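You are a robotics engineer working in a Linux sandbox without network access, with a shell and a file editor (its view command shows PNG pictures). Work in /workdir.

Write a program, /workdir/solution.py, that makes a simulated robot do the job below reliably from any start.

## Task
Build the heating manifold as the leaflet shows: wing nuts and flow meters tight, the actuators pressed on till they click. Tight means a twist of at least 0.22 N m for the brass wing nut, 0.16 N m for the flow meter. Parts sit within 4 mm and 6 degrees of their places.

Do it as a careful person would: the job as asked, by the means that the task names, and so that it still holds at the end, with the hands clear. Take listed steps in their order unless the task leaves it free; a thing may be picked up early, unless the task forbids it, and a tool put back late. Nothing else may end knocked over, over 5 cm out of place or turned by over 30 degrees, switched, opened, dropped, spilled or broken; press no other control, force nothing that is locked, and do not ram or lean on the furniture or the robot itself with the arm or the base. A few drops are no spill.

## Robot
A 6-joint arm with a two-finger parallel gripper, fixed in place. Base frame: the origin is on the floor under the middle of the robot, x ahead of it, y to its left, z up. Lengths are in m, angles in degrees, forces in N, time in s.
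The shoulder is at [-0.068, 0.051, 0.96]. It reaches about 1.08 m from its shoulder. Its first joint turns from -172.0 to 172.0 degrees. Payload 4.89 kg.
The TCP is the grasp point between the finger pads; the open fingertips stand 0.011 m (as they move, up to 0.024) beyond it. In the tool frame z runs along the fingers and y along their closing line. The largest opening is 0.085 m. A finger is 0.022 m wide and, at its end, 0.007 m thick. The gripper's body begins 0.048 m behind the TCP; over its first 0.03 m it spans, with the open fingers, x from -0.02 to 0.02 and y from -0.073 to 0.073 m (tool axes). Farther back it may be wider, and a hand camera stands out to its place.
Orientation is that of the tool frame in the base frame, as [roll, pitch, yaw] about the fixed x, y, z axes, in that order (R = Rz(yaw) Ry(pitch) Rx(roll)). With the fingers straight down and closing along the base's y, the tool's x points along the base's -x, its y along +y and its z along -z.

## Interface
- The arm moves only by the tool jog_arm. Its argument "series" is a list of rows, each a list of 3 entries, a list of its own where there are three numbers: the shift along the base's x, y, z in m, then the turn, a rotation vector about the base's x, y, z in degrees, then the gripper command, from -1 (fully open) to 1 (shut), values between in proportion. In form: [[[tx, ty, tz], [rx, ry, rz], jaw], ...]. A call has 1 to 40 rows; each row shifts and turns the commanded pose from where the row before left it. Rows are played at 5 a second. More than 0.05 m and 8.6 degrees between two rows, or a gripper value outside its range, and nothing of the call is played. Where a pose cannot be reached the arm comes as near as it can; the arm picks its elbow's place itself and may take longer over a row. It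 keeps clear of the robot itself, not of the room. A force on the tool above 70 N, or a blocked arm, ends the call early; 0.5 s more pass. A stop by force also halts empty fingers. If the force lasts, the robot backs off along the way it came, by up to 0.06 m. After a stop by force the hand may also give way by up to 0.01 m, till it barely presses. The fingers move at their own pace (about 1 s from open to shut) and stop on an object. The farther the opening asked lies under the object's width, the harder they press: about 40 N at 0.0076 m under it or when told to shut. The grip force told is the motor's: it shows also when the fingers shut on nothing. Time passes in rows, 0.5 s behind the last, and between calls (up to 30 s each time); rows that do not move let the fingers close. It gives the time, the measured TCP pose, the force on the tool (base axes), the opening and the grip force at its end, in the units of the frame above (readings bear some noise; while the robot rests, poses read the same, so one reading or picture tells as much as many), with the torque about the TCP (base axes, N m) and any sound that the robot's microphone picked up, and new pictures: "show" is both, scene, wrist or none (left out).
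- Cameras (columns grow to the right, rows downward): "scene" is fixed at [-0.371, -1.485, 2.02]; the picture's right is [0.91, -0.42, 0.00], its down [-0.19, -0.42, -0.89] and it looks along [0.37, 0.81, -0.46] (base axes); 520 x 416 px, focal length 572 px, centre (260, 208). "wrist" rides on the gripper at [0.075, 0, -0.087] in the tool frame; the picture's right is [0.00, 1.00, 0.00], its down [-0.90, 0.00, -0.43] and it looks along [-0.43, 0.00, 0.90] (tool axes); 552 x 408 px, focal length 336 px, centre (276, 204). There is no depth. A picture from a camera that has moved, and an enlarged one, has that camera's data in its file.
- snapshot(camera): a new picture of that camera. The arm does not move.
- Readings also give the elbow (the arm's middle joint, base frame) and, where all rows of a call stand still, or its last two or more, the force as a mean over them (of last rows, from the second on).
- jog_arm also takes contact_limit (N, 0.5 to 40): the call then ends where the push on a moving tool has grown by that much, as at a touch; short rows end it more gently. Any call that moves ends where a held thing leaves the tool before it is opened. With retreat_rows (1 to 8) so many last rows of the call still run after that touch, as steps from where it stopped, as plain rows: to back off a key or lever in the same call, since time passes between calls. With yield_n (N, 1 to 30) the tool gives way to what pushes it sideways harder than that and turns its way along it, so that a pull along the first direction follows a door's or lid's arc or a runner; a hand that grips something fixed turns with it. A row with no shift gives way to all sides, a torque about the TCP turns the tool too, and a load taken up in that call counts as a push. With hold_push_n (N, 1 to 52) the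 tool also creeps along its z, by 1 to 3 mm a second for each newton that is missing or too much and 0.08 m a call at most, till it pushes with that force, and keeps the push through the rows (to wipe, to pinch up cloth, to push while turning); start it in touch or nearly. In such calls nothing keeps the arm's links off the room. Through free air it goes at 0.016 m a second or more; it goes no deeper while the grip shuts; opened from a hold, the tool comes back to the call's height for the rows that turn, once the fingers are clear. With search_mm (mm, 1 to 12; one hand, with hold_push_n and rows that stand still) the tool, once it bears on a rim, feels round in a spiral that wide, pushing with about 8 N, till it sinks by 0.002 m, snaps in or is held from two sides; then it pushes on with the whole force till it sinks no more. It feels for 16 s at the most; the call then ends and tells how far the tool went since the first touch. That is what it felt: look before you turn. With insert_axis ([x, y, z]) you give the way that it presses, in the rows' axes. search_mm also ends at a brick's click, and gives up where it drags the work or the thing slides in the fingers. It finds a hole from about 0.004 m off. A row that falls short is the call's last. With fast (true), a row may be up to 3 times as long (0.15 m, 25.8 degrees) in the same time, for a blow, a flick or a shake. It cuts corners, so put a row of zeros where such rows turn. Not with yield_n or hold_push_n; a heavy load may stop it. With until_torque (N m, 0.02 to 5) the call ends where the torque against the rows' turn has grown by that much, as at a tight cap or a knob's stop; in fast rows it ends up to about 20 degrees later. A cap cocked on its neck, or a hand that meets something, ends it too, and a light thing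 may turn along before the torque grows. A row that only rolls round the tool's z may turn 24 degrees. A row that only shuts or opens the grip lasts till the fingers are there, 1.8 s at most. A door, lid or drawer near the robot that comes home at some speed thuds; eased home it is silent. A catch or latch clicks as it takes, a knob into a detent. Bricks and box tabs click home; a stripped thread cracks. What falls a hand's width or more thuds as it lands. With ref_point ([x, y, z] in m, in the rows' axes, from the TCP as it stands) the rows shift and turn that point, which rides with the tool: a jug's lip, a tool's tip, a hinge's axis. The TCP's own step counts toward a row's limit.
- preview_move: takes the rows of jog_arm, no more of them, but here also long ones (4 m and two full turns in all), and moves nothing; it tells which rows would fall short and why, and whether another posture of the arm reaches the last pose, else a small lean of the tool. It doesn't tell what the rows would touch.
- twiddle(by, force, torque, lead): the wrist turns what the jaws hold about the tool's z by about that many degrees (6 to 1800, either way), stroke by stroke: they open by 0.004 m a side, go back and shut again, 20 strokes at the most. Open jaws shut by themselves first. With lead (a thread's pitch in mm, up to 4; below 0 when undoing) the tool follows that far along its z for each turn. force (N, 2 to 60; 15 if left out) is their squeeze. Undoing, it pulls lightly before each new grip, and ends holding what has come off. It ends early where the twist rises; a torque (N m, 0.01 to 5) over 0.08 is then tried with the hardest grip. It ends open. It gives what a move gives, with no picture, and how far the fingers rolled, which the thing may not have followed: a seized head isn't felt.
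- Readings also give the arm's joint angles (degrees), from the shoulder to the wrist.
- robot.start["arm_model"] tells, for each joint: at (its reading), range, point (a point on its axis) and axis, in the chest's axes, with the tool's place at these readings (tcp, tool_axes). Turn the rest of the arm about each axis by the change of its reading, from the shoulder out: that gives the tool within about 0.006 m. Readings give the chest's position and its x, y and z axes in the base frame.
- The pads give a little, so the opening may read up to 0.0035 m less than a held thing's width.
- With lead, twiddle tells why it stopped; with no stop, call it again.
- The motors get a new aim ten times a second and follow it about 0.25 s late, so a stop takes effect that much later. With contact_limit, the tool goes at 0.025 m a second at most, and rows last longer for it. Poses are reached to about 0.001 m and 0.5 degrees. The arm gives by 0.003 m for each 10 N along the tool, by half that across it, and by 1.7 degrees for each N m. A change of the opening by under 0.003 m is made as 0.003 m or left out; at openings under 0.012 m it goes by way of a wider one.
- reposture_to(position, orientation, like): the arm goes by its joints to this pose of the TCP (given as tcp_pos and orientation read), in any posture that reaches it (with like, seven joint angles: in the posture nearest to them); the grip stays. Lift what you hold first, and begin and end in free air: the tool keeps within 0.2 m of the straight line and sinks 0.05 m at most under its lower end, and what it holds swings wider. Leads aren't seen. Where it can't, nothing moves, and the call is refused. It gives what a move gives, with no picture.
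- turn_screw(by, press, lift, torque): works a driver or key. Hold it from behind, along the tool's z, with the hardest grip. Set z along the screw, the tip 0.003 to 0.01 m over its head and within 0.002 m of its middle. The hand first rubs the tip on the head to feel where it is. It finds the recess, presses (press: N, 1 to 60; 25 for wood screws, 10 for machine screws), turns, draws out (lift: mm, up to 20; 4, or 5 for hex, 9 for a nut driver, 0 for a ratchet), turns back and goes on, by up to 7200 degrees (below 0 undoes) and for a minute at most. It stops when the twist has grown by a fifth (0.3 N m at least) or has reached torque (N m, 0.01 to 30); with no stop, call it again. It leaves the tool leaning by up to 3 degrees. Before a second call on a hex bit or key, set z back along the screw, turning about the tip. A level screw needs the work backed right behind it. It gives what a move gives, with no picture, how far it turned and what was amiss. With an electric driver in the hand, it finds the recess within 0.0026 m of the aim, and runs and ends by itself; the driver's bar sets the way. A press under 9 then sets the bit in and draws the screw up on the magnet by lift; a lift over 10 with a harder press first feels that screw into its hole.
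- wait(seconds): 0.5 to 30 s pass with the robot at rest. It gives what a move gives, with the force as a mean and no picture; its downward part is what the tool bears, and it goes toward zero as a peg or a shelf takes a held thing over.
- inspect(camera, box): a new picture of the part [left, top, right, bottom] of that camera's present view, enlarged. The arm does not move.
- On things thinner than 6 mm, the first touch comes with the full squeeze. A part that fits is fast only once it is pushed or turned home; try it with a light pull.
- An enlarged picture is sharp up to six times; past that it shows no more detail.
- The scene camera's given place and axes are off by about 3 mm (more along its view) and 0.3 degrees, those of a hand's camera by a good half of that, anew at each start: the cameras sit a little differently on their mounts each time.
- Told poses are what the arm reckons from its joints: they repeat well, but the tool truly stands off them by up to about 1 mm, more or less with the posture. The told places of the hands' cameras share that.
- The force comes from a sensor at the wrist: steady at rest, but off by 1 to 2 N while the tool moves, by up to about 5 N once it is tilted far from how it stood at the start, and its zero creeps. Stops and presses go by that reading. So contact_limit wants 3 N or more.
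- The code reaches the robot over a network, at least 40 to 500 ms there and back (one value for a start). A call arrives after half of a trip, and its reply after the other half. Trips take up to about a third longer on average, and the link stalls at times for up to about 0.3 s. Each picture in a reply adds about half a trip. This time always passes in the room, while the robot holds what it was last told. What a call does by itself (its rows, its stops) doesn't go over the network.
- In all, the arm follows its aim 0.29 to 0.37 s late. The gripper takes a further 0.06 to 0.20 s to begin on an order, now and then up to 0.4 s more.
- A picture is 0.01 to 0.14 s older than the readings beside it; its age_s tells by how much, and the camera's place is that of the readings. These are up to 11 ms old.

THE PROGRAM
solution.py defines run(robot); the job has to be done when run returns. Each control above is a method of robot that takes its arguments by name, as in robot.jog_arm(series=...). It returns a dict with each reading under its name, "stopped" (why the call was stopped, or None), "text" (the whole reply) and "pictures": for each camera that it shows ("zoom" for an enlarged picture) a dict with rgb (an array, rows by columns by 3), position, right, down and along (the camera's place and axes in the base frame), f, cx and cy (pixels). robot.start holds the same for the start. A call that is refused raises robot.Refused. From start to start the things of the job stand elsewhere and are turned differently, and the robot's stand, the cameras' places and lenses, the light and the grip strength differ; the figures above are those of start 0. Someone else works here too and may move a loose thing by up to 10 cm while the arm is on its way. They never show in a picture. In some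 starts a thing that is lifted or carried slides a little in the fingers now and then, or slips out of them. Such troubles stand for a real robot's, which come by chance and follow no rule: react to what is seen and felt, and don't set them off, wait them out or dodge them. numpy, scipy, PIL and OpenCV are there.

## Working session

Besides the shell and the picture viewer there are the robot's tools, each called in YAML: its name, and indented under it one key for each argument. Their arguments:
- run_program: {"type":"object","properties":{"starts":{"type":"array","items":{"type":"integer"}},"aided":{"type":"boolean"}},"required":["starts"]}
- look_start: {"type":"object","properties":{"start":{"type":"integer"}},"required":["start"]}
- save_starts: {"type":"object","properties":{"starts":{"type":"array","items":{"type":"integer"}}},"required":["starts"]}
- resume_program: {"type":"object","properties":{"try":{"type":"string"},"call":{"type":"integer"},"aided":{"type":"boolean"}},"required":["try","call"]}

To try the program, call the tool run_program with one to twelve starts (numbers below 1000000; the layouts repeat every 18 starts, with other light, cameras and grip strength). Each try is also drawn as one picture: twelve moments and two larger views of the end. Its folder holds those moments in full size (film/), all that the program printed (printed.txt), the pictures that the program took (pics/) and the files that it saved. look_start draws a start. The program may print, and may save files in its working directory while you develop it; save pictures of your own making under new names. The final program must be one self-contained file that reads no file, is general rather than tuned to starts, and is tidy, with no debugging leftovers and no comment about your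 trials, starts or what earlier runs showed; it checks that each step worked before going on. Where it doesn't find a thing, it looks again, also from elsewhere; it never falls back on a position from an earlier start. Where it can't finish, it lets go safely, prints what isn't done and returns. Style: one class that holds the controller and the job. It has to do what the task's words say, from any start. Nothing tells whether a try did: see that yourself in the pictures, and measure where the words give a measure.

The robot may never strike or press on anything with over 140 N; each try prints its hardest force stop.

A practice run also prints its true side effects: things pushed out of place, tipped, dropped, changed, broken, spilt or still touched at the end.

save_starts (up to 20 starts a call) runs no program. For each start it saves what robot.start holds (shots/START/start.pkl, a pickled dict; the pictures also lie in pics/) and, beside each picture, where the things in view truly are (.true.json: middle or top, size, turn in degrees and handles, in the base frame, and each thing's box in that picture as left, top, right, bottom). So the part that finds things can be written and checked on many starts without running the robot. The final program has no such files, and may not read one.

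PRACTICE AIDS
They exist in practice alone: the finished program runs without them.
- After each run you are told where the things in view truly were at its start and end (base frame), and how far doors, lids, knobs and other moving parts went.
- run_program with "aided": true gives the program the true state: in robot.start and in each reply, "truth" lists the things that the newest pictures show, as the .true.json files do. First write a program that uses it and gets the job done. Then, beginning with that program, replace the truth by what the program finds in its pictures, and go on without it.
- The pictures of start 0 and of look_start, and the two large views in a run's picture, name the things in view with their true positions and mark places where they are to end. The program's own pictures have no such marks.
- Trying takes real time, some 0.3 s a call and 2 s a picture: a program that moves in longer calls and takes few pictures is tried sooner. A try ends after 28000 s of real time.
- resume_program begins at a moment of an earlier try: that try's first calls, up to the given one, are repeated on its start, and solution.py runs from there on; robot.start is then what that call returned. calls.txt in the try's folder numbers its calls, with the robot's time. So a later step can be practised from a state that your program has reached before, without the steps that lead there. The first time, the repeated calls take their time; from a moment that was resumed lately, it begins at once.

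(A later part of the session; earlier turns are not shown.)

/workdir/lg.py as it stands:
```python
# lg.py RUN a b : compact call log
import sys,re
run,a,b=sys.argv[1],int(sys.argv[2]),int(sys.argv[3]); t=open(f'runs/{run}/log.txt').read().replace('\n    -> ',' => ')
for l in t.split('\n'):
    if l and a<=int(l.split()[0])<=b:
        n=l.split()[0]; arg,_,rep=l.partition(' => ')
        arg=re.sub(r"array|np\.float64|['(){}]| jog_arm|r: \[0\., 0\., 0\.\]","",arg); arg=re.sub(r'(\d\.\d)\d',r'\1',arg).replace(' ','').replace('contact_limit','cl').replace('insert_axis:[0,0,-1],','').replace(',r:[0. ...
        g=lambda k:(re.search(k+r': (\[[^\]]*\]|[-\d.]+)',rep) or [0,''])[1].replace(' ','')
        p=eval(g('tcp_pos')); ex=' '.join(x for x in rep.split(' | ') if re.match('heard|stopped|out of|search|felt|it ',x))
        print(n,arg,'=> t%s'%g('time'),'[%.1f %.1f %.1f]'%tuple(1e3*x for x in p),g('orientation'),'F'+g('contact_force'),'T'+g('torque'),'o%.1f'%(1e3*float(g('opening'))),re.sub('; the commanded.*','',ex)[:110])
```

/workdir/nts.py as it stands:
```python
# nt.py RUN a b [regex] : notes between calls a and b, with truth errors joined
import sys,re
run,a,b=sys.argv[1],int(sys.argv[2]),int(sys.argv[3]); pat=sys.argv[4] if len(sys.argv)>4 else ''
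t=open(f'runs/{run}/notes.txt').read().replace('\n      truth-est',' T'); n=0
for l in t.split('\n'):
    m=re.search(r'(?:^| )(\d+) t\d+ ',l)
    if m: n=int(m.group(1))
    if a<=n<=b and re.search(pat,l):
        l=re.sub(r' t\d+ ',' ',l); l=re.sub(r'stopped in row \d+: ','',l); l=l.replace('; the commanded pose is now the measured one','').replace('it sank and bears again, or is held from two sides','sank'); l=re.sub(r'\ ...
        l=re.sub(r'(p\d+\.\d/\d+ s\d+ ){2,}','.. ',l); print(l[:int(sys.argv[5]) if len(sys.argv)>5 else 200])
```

```bash
cd /workdir && cp -r src /tmp/src_028
F='s/,jaw:1.0//; s/stopped in row [0-9]*: the force on the tool changed by as much as was asked/STOP/'; python3 lg.py 028_start14 103 109 | cut -c1-250 | sed "$F"; python3 lg.py 028_start9 776 781 | cut -c1-250 | sed "$F";  python3 lg.py 028_start5 160 165 | cut -c1-250 | sed "$F"; python3 lg.py 028_start5 329 336 | cut -c1-250 | sed "$F"
```

```text
103 n15,d:[176.9,-457.7,-263.],r:[-8.7,2.8,95.4],jaw:-0.1 => t202.5 [447.5 338.5 849.4] [-180.0,0.2,-47.2] F[-0.5,-0.5,-0.1] T[0.08,-0.07,0.0] o47.3 
104 show:wrist,n1,d:[0.,0.,0.],jaw:-0.1 => t203.5 [447.5 338.8 849.4] [179.9,0.2,-47.3] F[-0.5,-0.2,0.1] T[0.03,-0.07,0.01] o47.3 
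105 cl:6,n3,d:[-0.9,1.2,-60.4],r:[-0.0,-0.2,-0.2],jaw:-0.1 => t206.8 [447.1 340.6 788.4] [179.9,0.2,-47.8] F[0.3,-1.0,0.2] T[0.15,0.04,0.03] o47.3 
106 show:wrist,n1,d:[0.,0.,0.] => t208.3 [446.7 340.4 788.6] [179.9,0.1,-47.8] F[-0.4,-1.7,0.5] T[0.35,-0.02,-0.01] o36.1 
107 n2,d:[0.0,0.0,50.] => t209.6 [446.1 340.1 838.6] [179.9,-0.3,-47.8] F[-0.2,-0.6,-6.9] T[0.07,-0.01,0.0] o36.1 
108 n26,d:[129.6,109.3,62.2],r:[0.5,-0.5,-176.8] => t211.6 [471.4 358.8 863.3] [-180.0,0.0,-77.7] F[-0.4,-0.9,-0.6] T[0.13,-0.07,0.01] o0.0 stopped in row 6: the held thing left the tool
109 n3,d:[0.,0.,60.] => t212.9 [471.1 358.5 923.2] [-180.0,0.1,-77.7] F[-0.8,-0.6,-0.1] T[0.09,-0.1,-0.01] o0.0 heard: thud, thud
776 show:wrist,n1,d:[0.,0.,0.],jaw:-0.2 => t1620.2 [690.6 85.1 828.9] [179.7,45.0,-129.3] F[-0.2,0.4,-1.6] T[0.07,-0.12,-0.05] o54.0 
777 cl:6,n3,d:[-0.9,-0.6,-60.2],r:[-0.1,-0.1,-0.1],jaw:-0.2 => t1623.5 [690.1 84.0 768.4] [179.7,45.0,-129.4] F[-0.7,0.3,-2.0] T[0.1,-0.21,-0.07] o54.0 
778 show:wrist,n1,d:[0.,0.,0.] => t1625.2 [690.1 83.9 768.6] [179.7,45.0,-129.4] F[-0.5,0.1,-1.6] T[0.12,-0.2,-0.04] o42.8 
779 n2,d:[0.1,-0.1,50.] => t1626.5 [689.8 83.9 819.1] [179.7,45.0,-129.4] F[-0.8,0.0,-3.0] T[0.15,-0.2,-0.07] o42.8 
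780 n27,d:[-256.4,539.3,62.6],r:[-76.3,27.9,62.0] => t1630.3 [659.0 400.6 946.4] [169.6,-4.8,-110.0] F[-0.3,0.0,-0.1] T[-0.02,-0.02,-0.02] o0.0 heard: thud stopped in row 15: the held thing left the tool
781 n3,d:[10.0,-3.8,59.0] => t1631.7 [669.5 395.9 1005.2] [169.6,-4.7,-110.1] F[0.3,0.4,-0.7] T[-0.07,0.08,-0.04] o0.0 heard: thud
160 show:wrist,n1,d:[0.,0.,0.],jaw:-0.1 => t428.7 [527.1 -661.4 826.4] [179.9,29.9,31.2] F[-0.5,2.5,0.2] T[-0.29,-0.08,0.15] o49.3 
161 cl:6,n2,d:[-1.4,0.2,-59.6],r:[0.0,0.1,-5.5],jaw:-0.1 => t432.3 [525.3 -660.7 766.7] [-179.9,30.0,25.8] F[-0.8,2.2,-0.2] T[-0.27,-0.08,0.17] o49.3 
162 show:wrist,n1,d:[0.,0.,0.] => t434.2 [525.4 -660.6 766.8] [-179.9,30.0,25.9] F[-0.7,2.5,-0.1] T[-0.29,-0.08,0.18] o38.7 
163 n2,d:[0.0,-0.0,50.] => t435.9 [525.4 -660.6 816.4] [-179.9,30.0,25.9] F[-0.4,2.4,-1.3] T[-0.3,0.03,0.13] o38.7 
164 n29,d:[128.4,311.3,58.5],r:[83.2,97.7,149.7] => t437.8 [534.4 -647.0 874.6] [-174.5,31.2,36.2] F[-0.4,2.3,-0.9] T[-0.28,0.01,0.15] o0.0 heard: thud stopped in row 5: the held thing left the tool
165 n3,d:[2.7,-4.1,59.8] => t439.4 [536.9 -651.5 934.2] [-174.5,31.1,36.0] F[-0.4,2.6,-0.6] T[-0.33,0.01,0.17] o0.0 
329 n16,d:[-224.9,180.5,-89.7],r:[-22.9,35.7,-48.5],jaw:0.1 => t888.2 [450.2 -20.6 827.1] [179.9,37.5,10.5] F[-0.5,1.9,-0.9] T[-0.21,0.04,0.14] o36.5 
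330 show:wrist,n1,d:[0.,0.,0.],jaw:0.1 => t889.4 [450.2 -20.6 827.3] [179.9,37.5,10.5] F[-0.6,1.6,-0.9] T[-0.18,0.04,0.12] o36.5 
331 n2,d:[-2.6,6.6,0.1],r:[0.0,0.0,-4.5],jaw:0.1 => t891.4 [447.5 -14.3 827.1] [179.9,37.5,5.6] F[0.3,1.5,-1.6] T[-0.18,0.19,0.11] o36.5 
332 show:wrist,n1,d:[0.,0.,0.],jaw:0.1 => t892.7 [447.6 -14.3 827.1] [179.9,37.5,5.6] F[0.3,1.5,-1.5] T[-0.16,0.18,0.1] o36.5 
333 cl:6,n2,d:[0.2,0.3,-59.6],r:[0.0,0.0,0.2],jaw:0.1 => t896.4 [447.0 -13.8 768.0] [180.0,37.6,6.1] F[0.0,1.4,-0.4] T[-0.14,0.05,0.11] o36.5 
334 show:wrist,n1,d:[0.,0.,0.] => t898.0 [447.1 -13.8 768.2] [-180.0,37.5,6.1] F[0.1,1.6,-0.5] T[-0.16,0.07,0.11] o26.0 
335 n2,d:[0.,-0.,50.] => t899.9 [447.2 -13.7 817.7] [-180.0,37.5,6.1] F[-0.3,1.7,-1.5] T[-0.2,0.13,0.12] o0.0 stopped in row 2: the held thing left the tool
336 n2,d:[0.,-0.,60.] => t901.3 [446.9 -13.4 878.6] [179.9,37.4,6.1] F[-0.1,1.4,-1.2] T[-0.16,0.12,0.09] o0.0 
```

View /workdir/runs/028_start14/film.png

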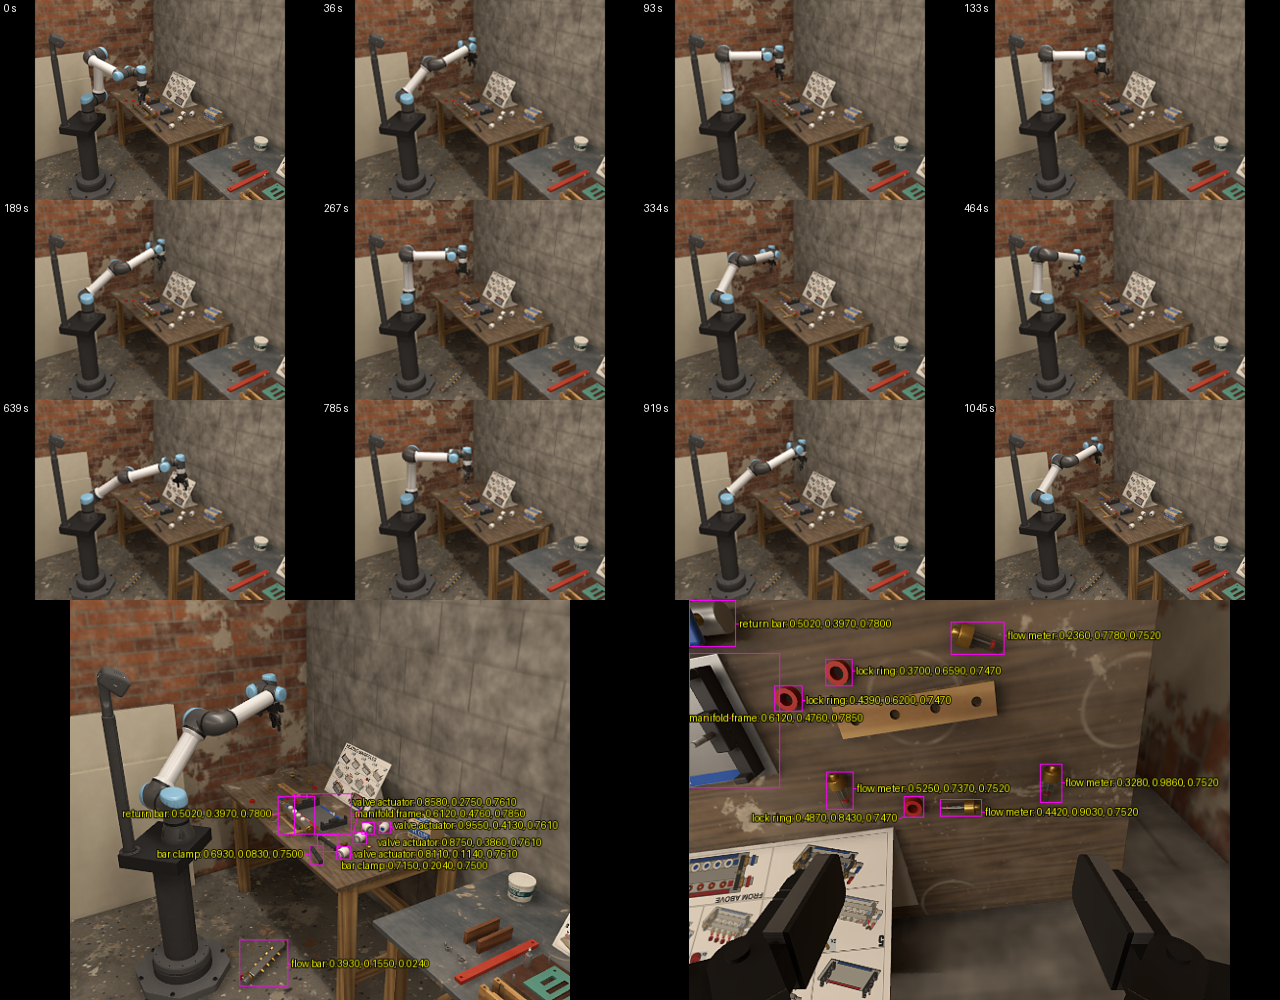

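```bash
cd /workdir && cat > taps.py <<'E'
import sys,re
for run in sys.argv[1:]:
    out=[]
    for l in open(f'runs/{run}/notes.txt'):
        m=re.match(r'((?:\S+,\S+:\S+ )+)(\d+) t\d+ (in|AGAIN) (\w+)',l)
        if m:
            T=m[1].split(); out.append(m[4][0]+m[2]+('!' if m[3]!='in' else '')+'['+' '.join(t.split(':')[1] for t in T[:-1])+' >'+T[-1]+']')
    print(run,*out)
E
python3 taps.py 028_start9 028_start3 028_start5 028_start6 028_start7; python3 nts.py 028_start5 470 552 'plan|hover|taken|inhand|base' 150;  python3 nts.py 028_start6 88 180 'plan|hover|taken|inhand|base|TROUBLE' 150
```

```text
028_start9 f117[ >0.5,-0.5:-0.5] r131[ >0.2,0.2:-0.2] c163[12.8 17.6 16.1 16.2 >-1.2,-2.1:-3.0] c175[ >0.2,0.3:4.8] n250![2.2 1.9 3.2 3.3 2.0 2.5 3.6 3.8 3.1 3.8 3.7 3.5 2.4 >-0.1,-1.0:3.1] n297[2.5 2.3 3.5 2.4 3.3 2.9 2.1 3.8 3.9 >-0.3,-2.3:1.8] n399[2.5 >0.1,-0.3:-0.1] m465[1.6 0.8 1.3 >-0.4,1.7:-1.5] m499[2.0 >-0.3,0.3:-0.2] m560[0.2 -0.4 0.0 -0.2 >-0.2,1.5:-2.7] m625[2.4 >0.1,-0.3:-0.7] r668[ >0.2,0.4:0.1] r681[ >0.2,0.7:0.4] r755[40.1 40.2 40.0 27.4 40.0 40.0 29.0 40.1 39.9 40.0 39.6 39.9 39.8 >3.3,1.1:0.0] r772[ >-0.1,0.5:-0.1] a871[5.6 >-0.2,0.3:-1.1] a893[7.3 >0.2,0.3:0.6] a926[4.8 >-0.2,0.9:-2.0]
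028_start3 f40[ >0.7,0.1:0.3] r53[ >-0.4,0.2:0.8] c67[ >0.1,-0.1:-0.9] c79[ >0.3,-0.0:-0.9] n95[1.7 >0.2,-0.4:-1.2] n165[2.5 >-0.2,-0.4:-0.1] m225[2.6 >-0.3,-0.0:-0.2] m258[2.8 >-0.8,0.1:0.1] m315[3.1 >-0.8,-0.4:0.4] m376[2.5 >-0.2,-0.6:0.1] r420[ >-0.8,0.0:0.4] r432[ >0.0,0.1:-0.0] r444[ >0.6,0.2:0.1] r458[ >0.9,-0.0:0.6] a475[4.9 >-0.5,0.1:-1.7] a496[5.6 >-0.4,0.6:-1.1] a529[5.8 >-0.5,0.8:0.1] a563[5.3 >0.2,-0.0:-1.0]
028_start5 f53[ >0.0,-0.3:-0.6] r67[ >0.1,0.0:-0.5] c80[ >0.0,-0.2:-2.2] c93[ >0.5,-0.3:-2.1] n114[1.5 1.7 >-1.5,0.3:-0.8] n202[2.0 >-0.4,0.4:-0.3] m259[2.3 >-0.4,-0.1:-0.7] m295[2.8 >0.1,0.3:-0.3] m358[1.5 >-0.3,0.2:-1.5] m415[2.2 >-0.7,0.2:-0.7] r457[ >0.3,-0.4:-0.4] r470[ >0.1,-0.4:-0.7] r545![25.7 21.9 25.6 19.2 25.2 20.0 24.3 16.6 24.1 19.5 15.1 23.4 21.2 >0.8,-0.1:14.4] r551[ >-0.1,0.2:1.7] r626![34.0 32.3 33.7 36.2 34.1 34.3 38.8 39.2 37.2 37.8 37.8 39.1 38.1 >-0.1,-1.6:37.9] r695![23.1 22.0 20.8 20.4 24.8 21.4 21.3 21.8 25.8 22.4 24.4 19.7 17.0 >-0.0,-0.9:25.7] r768![26.3 23.0 22.9 22.8 21.9 26.7 25.6 20.3 21.6 22.4 21.1 22.5 21.5 >-0.2,-0.7:28.8] r854![22.2 19.5 22.1 14.9 17.7 10.5 10.5 14.9 13.4 10.4 17.1 16.8 13.3 >0.1,-0.2:16.2] r925![29.6 16.9 26.4 27.8 22.6 24.2 10.4 27.7 28.1 23.6 25.7 20.5 29.1 >0.3,-0.1:29.6] r931[ >0.8,-0.4:-0.3] a952[4.1 >0.4,-0.1:-2.7] a998[4.6 2.2 3.3 3.7 4.4 4.4 >1.0,1.8:0.8] a1021[6.2 >0.4,1.4:1.1] a1054[8.9 >0.0,0.4:1.9]
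028_start6 f52[ >0.1,0.1:0.2] r66[ >0.2,-0.1:-0.5] c89[17.0 17.6 >0.0,-1.6:-1.7] c172![28.4 28.2 28.1 28.3 28.3 28.1 28.2 28.2 27.9 27.9 28.1 28.0 27.8 >-1.7,2.3:27.8] c240![28.1 28.0 28.1 28.0 28.0 28.1 27.8 27.9 28.0 27.9 26.6 27.9 27.8 >-2.0,-1.0:27.8] c308![27.8 27.7 27.9 27.9 27.6 27.8 27.6 27.6 27.5 27.5 27.7 27.7 27.7 >3.6,0.3:27.4] c334[ >0.1,-0.0:-1.6] n350[2.9 >-0.0,-0.5:0.6] n425[3.0 3.1 3.0 2.8 >1.9,-0.2:0.3] m503[3.3 >-0.6,0.3:0.5] m541[2.9 >-0.5,-0.4:0.1] m589[3.2 >-0.5,-0.1:0.9] m641[2.6 >0.2,-0.6:0.1] r683[ >0.4,0.1:-0.2] r696[ >-0.1,0.5:-0.1] r709[ >0.6,0.3:-0.2] r722[ >-0.1,0.2:0.2] a739[5.8 >-1.3,0.7:-0.8] a761[5.1 >-0.3,0.5:-0.3] a783[5.1 >-0.3,0.4:0.6] a805[5.6 >0.0,0.8:0.1]
028_start7 f40[ >0.2,0.3:0.1] r54[ >-0.4,0.4:-0.5] c77[ >0.4,0.3:-1.2] c101[ >0.0,-0.0:-1.3] n119[2.1 >-0.1,-0.2:-0.5] n180[2.7 >0.0,-0.4:-0.3] m232[2.9 >-0.6,-0.4:-0.2] m266[3.1 >-0.4,-0.4:0.0] m312[3.1 >-0.5,0.2:-0.2] m373[2.7 >-0.5,-0.6:-0.4] r421[30.0 >-0.4,-0.7:-0.3] r434[ >0.3,-0.5:0.0] r447[ >0.4,0.1:0.0] r459[ >0.0,-0.5:0.2] a476[5.5 >-0.3,0.3:-1.3] a498[5.0 >0.0,0.9:-1.7] a521[5.6 >-0.4,0.8:-1.1] a543[5.1 >-0.4,0.1:-0.4]
472 plan ring 2 ring final 0 0.30
474 hover ring 0.62 [-0.1 -0.3 0. ] -5.42 T ring [-0.3 -0.3 -0.5]
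476 taken ring 0.65 [0.2 0. -0. ] T ring [-0.4 0.2 0.5]
479 inhand ring 0.58 [-0.4 0.4 -0. ] T ring [-0.1 0.2 0.6]
479 base 0.00 [0.5 -0.7 -0. ] 0.01 T frame [0.6 0.1 -0.3]
479 base 0.27 [-0. 0.1 0. ] 0.06 T frame [0.6 0.1 -0.3]
548 inhand ring 0.70 [-3.3 -0.4 -0. ] T ring [-0.3 -0.9 3.1]
548 base 0.00 [0.2 -0.7 -0. ] 0.00 T frame [0.6 0. -0.3]
548 base 0.30 [-0.4 0.9 -0. ] 0.06 T frame [0.6 0. -0.3]
91 plan clamp 1 clamp final 0 0.00
93 hover clamp 0.58 [1.1 1.1 0. ] -0.11 T clamp [-0.5 0. -0. ]
94 TROUBLE the fingers met something by the clamp
97 base 0.64 [0.7 -0.6 -0. ] 0.05 T frame [1.2 -0.7 0.1]
stock actuator 0.47 | stock actuator 0.54 | stock actuator 0.51 | stock actuator 0.56 | stock nut 0.43 | stock nut 0.48 | stock clamp 0.39 | 101 plan 
103 hover clamp 0.22 [0.2 -0.1 0. ] 0.39 T clamp [-47.8 -45.6 -0. ]
105 taken clamp 0.18 [0.2 -0.3 1.8] T clamp [-47.8 -45.7 -0. ]
108 inhand clamp 0.23 [0.3 0.1 -3.1] T clamp [47.3 46.1 -0.7]
108 base 0.43 [-0.2 0.8 -0. ] 0.06 T frame [0.5 -0. 0.1]
175 inhand clamp 0.25 [-0.3 -0.1 -3.9] T clamp [46.3 45.5 0.4]
175 base 0.40 [-0.2 0.3 -0. ] 0.04 T frame [0.8 -0.7 0.1]
```

```bash
cd /workdir && ls && wc -l src/*.py
```

```text
base.py
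body.py
body2.py
cams.pkl
cams1.pkl
col.py
crop.py
dev.py
hooks.py
lg.py
meas.py
mk.py
mm.py
mont.py
nts.py
pics
runs
sf1.py
sf2.py
sf3.py
shapefit.py
shots
solution.py
src
sst.py
st.py
start0
t1.py
t2.py
t3.py
taps.py
tbase.py
tdet.py
tdet2.py
tih.py
tih2.py
tplan.py
tplan2.py
  136 src/a_geometry.py
  157 src/b_shapes.py
  155 src/c_vision.py
  197 src/d_search.py
  167 src/e_arm.py
  150 src/f_grips.py
  691 src/g_job.py
 1653 total
```

```bash
cd /workdir && cat src/a_geometry.py src/b_shapes.py
```

```text
"""Builds the heating manifold of the leaflet with one arm and its wrist camera.

Every part is a set of coloured convex solids. The same shapes are fitted to the
pictures and used to plan grips that keep the hand clear of everything else.
Poses are 4 x 4 matrices in metres; the shapes are written in millimetres.
"""
import functools
import itertools
from types import SimpleNamespace

import cv2
import numpy as np
from scipy.spatial import ConvexHull
from scipy.spatial.distance import cdist
from scipy.spatial.transform import Rotation

MM = 0.001
X, Y, Z = np.eye(3)
BENCH = 0.74


# ------------------------------------------------------------------- geometry

def unit(v):
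    return v / np.linalg.norm(v, axis=-1, keepdims=True)


def spin(axis, degrees):
    return Rotation.from_rotvec(np.radians(degrees) * np.asarray(axis, float)).as_matrix()


def pose(position=(0, 0, 0), rotation=np.eye(3)):
    result = np.eye(4)
    result[:3, :3], result[:3, 3] = rotation, position
    return result


def inverse(p):
    return pose(-p[:3, :3].T @ p[:3, 3], p[:3, :3].T)


def apply(p, points):
    return np.asarray(points) @ p[:3, :3].T + p[:3, 3]


def shifted(p, shift):
    return pose(p[:3, 3] + shift, p[:3, :3])


def turn_between(a, b):
    """The rotation vector, in degrees, that takes pose a to pose b."""
    return Rotation.from_matrix(b[:3, :3] @ a[:3, :3].T).as_rotvec(degrees=True)


def angle(a, b):
    return np.degrees(np.arccos(np.clip(unit(a) @ unit(b), -1, 1)))


def heading(v):
    return np.degrees(np.arctan2(v[1], v[0]))


def toward(degrees):
    return spin(Z, degrees) @ X


def flat(v):
    return np.asarray(v) * (1, 1, 0)


def ramp(x, low, high):
    return np.clip((x - low) / (high - low), 0, 1)


def solid(points, colour):
    """A convex solid with its face planes, and its edges with the normals beside each."""
    hull = ConvexHull(np.asarray(points, float) * MM)
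    edges = []
    for i, neighbours in enumerate(hull.neighbors):
        for k, j in enumerate(neighbours):
            normals = hull.equations[[i, j], :3]
            if i < j and normals[0] @ normals[1] < 0.99999:
                edges.append([*hull.points[np.delete(hull.simplices[i], k)], *normals])
    corners = hull.points[hull.vertices]
    centre = (corners.min(0) + corners.max(0)) / 2
    return SimpleNamespace(
        colour=colour, corners=corners, edges=np.array(edges), centre=centre,
        radius=np.linalg.norm(corners - centre, axis=1).max(),
        planes=np.unique(hull.equations.round(7) + 0.0, axis=0))


def carried(solids, where):
    """The solids as they stand at a pose."""
    turn, moved = where[:3, :3].T, []
    for s in solids:
        normals = s.planes[:, :3] @ turn
        moved.append(SimpleNamespace(
            colour=s.colour, radius=s.radius, corners=apply(where, s.corners), centre=apply(where, s.centre),
            edges=np.concatenate([apply(where, s.edges[:, :2]), s.edges[:, 2:] @ turn], axis=1),
            planes=np.c_[normals, s.planes[:, 3] - normals @ where[:3, 3]]))
    return moved


def box(xs, ys, zs, colour, bevel=0.0):
    corners = np.array(list(itertools.product(xs, ys, zs)), float)
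    inward = np.sign(corners.mean(0) - corners) * bevel
    return solid(np.vstack([corners + inward * (1 - axis) for axis in np.eye(3)]), colour)


def lathe(profile, colour, sides=24, at=(0, 0, 0), axes=np.eye(3), phase=0.0):
    """A turned solid from its (radius, height) pairs."""
    turns = np.radians(phase + np.arange(sides) * 360 / sides)
    points = [(r * np.cos(t), r * np.sin(t), z) for r, z in profile for t in turns]
    return solid(np.array(points) @ axes.T + at, colour)


def rod(radius, bottom, top, colour, **how):
    return lathe([(radius, bottom), (radius, top)], colour, **how)


def first_hit(eye, rays, scene):
    """The depth at which each ray first meets the (solids, pose) pairs, and the colour there."""
    depth, colour = np.full(len(rays), np.inf), np.full(len(rays), "", dtype="U8")
    for solids, where in scene:
        start, ways = (eye - where[:3, 3]) @ where[:3, :3], rays @ where[:3, :3]
        solids = [s for s in solids if s.colour != "glass"]
        offsets = np.array([s.centre for s in solids]) - start
        passing = (offsets @ ways.T) ** 2 > (np.sum(offsets ** 2, 1) - [s.radius ** 2 for s in solids])[:, None]
        for k in np.flatnonzero(passing.any(1)):
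            near, planes = np.flatnonzero(passing[k]), solids[k].planes
            slope = planes[:, :3] @ ways[near].T + 1e-12
            reach = -(planes[:, :3] @ start + planes[:, 3])[:, None] / slope
            enter = np.where(slope < 0, reach, 0).max(0)
            hit = (enter < np.where(slope > 0, reach, np.inf).min(0)) & (enter < depth[near])
            depth[near[hit]], colour[near[hit]] = enter[hit], solids[k].colour
    return depth, colour


# --------------------------------------------------------------------- shapes

SIDES = (-1, 1)
ALONG_X = np.c_[Y, Z, X]
STUDS = (-135, 135)
PORTS = (-75, -25, 25, 75)
HOLES = (-82.5, -27.5, 27.5, 82.5)


def frame_shape():
    solids = [box((-160, 160), (-85, 85), (0, 6.5), "steel"),
              box((-109.6, 109.6), (67.5, 82.7), (6.5, 6.8), "red"),
              box((-109.6, 109.6), (-82.7, -67.5), (6.5, 6.8), "blue")]
    for x in STUDS:
        xs = (x - 10, x + 10)
        solids += [box(xs, (-73.7, 73.7), (6.5, 34), "dark", 0.3), rod(4, 52, 88.7, "light", sides=12, at=(x, 0, 0))]
        solids += [box(xs, ys, (34, 52), "dark", 1.2) for ys in ((-73.7, -64.2), (-26, 26), (64.2, 73.7))]
    return solids


def bar_shape(colour):
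    lengthwise = {"at": (0, 0, 18), "axes": ALONG_X}
    solids = [box((-148, 148), (-18, 18), (0, 36), "steel", 1.5),
              box((-117.8, -98.5), (-11.65, 11.65), (36, 36.2), colour),
              box((-191.2, -178.7), (-22.5, 22.5), (44.5, 56.5), colour, 2.5),
              rod(15, -205, -161.7, "steel", sides=12, **lengthwise),
              rod(10.3, 161.7, 171, "brass", sides=6, **lengthwise)]
    solids += [rod(22, 148 * k, 161.7 * k, "brass", sides=8, **lengthwise) for k in SIDES]
    for x in PORTS:
        solids.append(rod(9, -16, 0, "steel", sides=8, at=(x, 0, 0)))
        if colour == "red":
            solids += [rod(11.6, 36, 44.75, "brass", sides=6, at=(x, 0, 0), phase=30),
                       rod(6.5, 44.75, 44.9, "bore", sides=12, at=(x, 0, 0))]
        else:
            solids.append(rod(11.1, 36, 43.4, "light", at=(x, 0, 0)))
    return solids


def clamp_shape():
    return [box((-9.7, 9.7), (-70.6, 70.6), (10, 20), "black"), rod(5, 20, 20.1, "dark", sides=16),
            *(box((-9.7, 9.7), (65 * k, 70.6 * k), (0, 10), "black") for k in SIDES)]


def nut_shape():
    wing = [(7.2, 2.5), (12, 4.2), (19.3, 14), (18.6, 20.2), (17, 22), (14.3, 22.5), (10.5, 21.4), (6.5, 11.5)]
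    return [rod(8.32, 0, 11.05, "brass"),
            *(solid([(k * r, j * 1.74, z) for r, z in wing for j in SIDES], "brass") for k in SIDES)]


def meter_shape():
    return [lathe([(4.94, 0), (5.94, 1), (5.94, 8.5)], "brass", 12),
            lathe([(12.4, 8.5), (12.9, 9), (12.9, 22.8), (12.4, 23.3)], "brass", 12),
            rod(7.5, 23.3, 64, "glass", sides=12), rod(4.9, 50.3, 53.9, "pink", sides=12)]


def actuator_shape():
    return [rod(19.07, 0, 8.8, "grey"), rod(9.65, 52.7, 56, "blue"),
            lathe([(18.8, 8.8), (21.45, 11.8), (21.45, 46), (18.3, 52), (17.4, 52.7)], "white")]


def holder_shape():
    return [box((-107.7, 107.7), (-22.6, 22.6), (0, 15), "wood"),
            *(rod(6.6, 15, 15.1, "dark", sides=12, at=(x, 0, 0)) for x in HOLES)]


def leaflet_shape():
    return [solid([(x, y + k, z) for x in (-210, 210) for y, z in ((0, 0), (135, 265)) for k in (0, 3)], "white"),
            box((-210, 210), (3, 190), (0, 1), "paper")]


def carton_shape():
    return [box((-70, 70), (-50, 50), (0, 89), "card"), box((-70, 70), (-19.4, 19.4), (89, 89.2), "blue"),
            *(box((-70, 70), (50 * k, 50.2 * k), (27.5, 62.3), "blue") for k in SIDES)]


def resting(middle, tilt=0.0, axis=X):
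    """How a thing rests: tilted about an axis, its point (0, 0, middle[0]) at the height middle[1]."""
    rotation = spin(axis, tilt)
    return pose((Z * middle[1] - rotation @ Z * middle[0]) * MM, rotation)


def kind(solids, key, rests, count=1, symmetry=360):
    """key: the colour that gives it away. symmetry: the turn about its z that changes nothing."""
    return SimpleNamespace(solids=solids, key=key, rests=rests, count=count, symmetry=symmetry,
                           corners=np.vstack([s.corners for s in solids]))


UPRIGHT = np.eye(4)
KINDS = {
    "frame": kind(frame_shape(), "blue", [UPRIGHT]),
    "flow bar": kind(bar_shape("red"), "red", [resting((0, 20))]),
    "return bar": kind(bar_shape("blue"), "blue", [resting((0, 20))]),
    "timber": kind([box((-126, 126), (-68, 68), (0, 20), "timber")], None, [UPRIGHT]),
    "leaflet": kind(leaflet_shape(), "white", [UPRIGHT]),
    "carton": kind(carton_shape(), "blue", [UPRIGHT], symmetry=180),
    "holder": kind(holder_shape(), "wood", [UPRIGHT], symmetry=180),
    "actuator": kind(actuator_shape(), "white", [resting((28, 21.5), 90), UPRIGHT], 4, 0),
    "clamp": kind(clamp_shape(), "black", [UPRIGHT, resting((10, 9.7), 90, Y), resting((10, 10), 180, Y)], 2, 180),
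    "ring": kind([rod(14.5, 0, 15, "red", sides=16)], "red", [UPRIGHT, resting((7.5, 14.3), 90)], 4, 0),
    "meter": kind(meter_shape(), "brass", [resting((16, 13.8), 98), UPRIGHT], 4, 0),
    "nut": kind(nut_shape(), "brass", [resting((11, 8.4), 90), UPRIGHT], 2, 180),
}


def seats(base, places, rim, rest, lean):
    """Where a kind of part belongs on its base. It meets its mate at the height rim and drops on to the height rest."""
    return SimpleNamespace(base=base, places=np.array(places) * MM, rim=rim * MM, rest=rest * MM, lean=lean)


# A lying nut may roll till a wing tip meets the bench, or tip over onto the tops of its wings.
NUT_ROLL = 20
NUT_LIES = [*(resting((11, 8.4), 90) @ pose(rotation=spin(Z, roll)) for roll in (0, -NUT_ROLL, NUT_ROLL)), resting((11, 7.2), 119)]
MOST_LEAN = 62
BARS = ("flow bar", "return bar")

# The leaflet's steps, in their order. lean: the most degrees that the hand may lean there.
STEPS = {
    "flow bar": seats("frame", [(0, 45, 34)], 18, 0, 5),
    "return bar": seats("frame", [(0, -45, 34)], 18, 0, 5),
    "clamp": seats("frame", [(x, 0, 60) for x in STUDS], 18.7, 0, 25),
    "nut": seats("frame", [(x, 0, 80) for x in STUDS], 9, 6.2, MOST_LEAN),
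    "meter": seats("flow bar", [(x, 0, 37.2) for x in PORTS], 7.5, 4.8, MOST_LEAN),
    "ring": seats("flow bar", [(x, 0, 60.5) for x in PORTS], 40.7, 0, 35),
    "actuator": seats("return bar", [(x, 0, 36) for x in PORTS], 7.4, 1.7, MOST_LEAN),
}

# How a part may be put down to be taken anew, the handiest first: its way of resting,
# and the degrees by which it is still tipped when the fingers let it drop into that.
STOPOVERS = {"clamp": ((0, 0), (1, 0)), "nut": ((1, 0), (1, 31), (0, 0)), "meter": ((0, 0),),
             "ring": ((0, 0), (1, 0)), "actuator": ((1, 0), (0, 0))}

# The degrees from the rim to the seat; the twist to give, in N m; where the fingertips pinch, and how wide.
THREADS = {
    "nut": SimpleNamespace(degrees=2100, twist=0.34, tips=5 * MM, width=38.3 * MM),
    "meter": SimpleNamespace(degrees=1060, twist=0.26, tips=11 * MM, width=25.4 * MM),
}


def tip_reach(opening):
    """How far the fingertips stand beyond the TCP."""
    return (11 + 57.1 * (np.sqrt(1 - (opening / MM / 114.2 - 0.103) ** 2) - 0.767)) * MM


@functools.lru_cache(maxsize=None)
def hand_shape(opening_mm):
    """The gripper, its camera and the last arm link, in the tool frame."""
    w, tip = opening_mm / 2, tip_reach(opening_mm * MM) / MM
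    finger = [[(11, w, tip), (11, w + 7, tip), (11, w, tip - 38), (11, w + 7, tip - 38)],
              [(8, w + 7, tip - 5), (8, w + 13, tip - 7), (13, w + 7, tip - 38), (13, w + 15, tip - 36)],
              [(19, w + 3, tip - 41), (19, w + 12, tip - 40), (19, w + 14, tip - 46), (19, 20, -80), (19, 8, -76)],
              [(14, w + 7, tip - 38), (14, w + 29, tip - 44), (14, w + 32, tip - 51),
               (14, 67, -66), (14, 66, -92), (14, 30, -92)]]
    solids = [solid([(i * x, k * y, z) for x, y, z in part for i in SIDES], "hand") for part in finger for k in SIDES]
    return solids + [box((-21, 21), (-42, 42), (-96, -56), "hand"), rod(40, -242, -94, "hand", sides=12),
                     box((-58, -30), (-17, 17), (-120, -78), "hand"), box((30, 96), (-17, 17), (-135, -79), "lens")]
```

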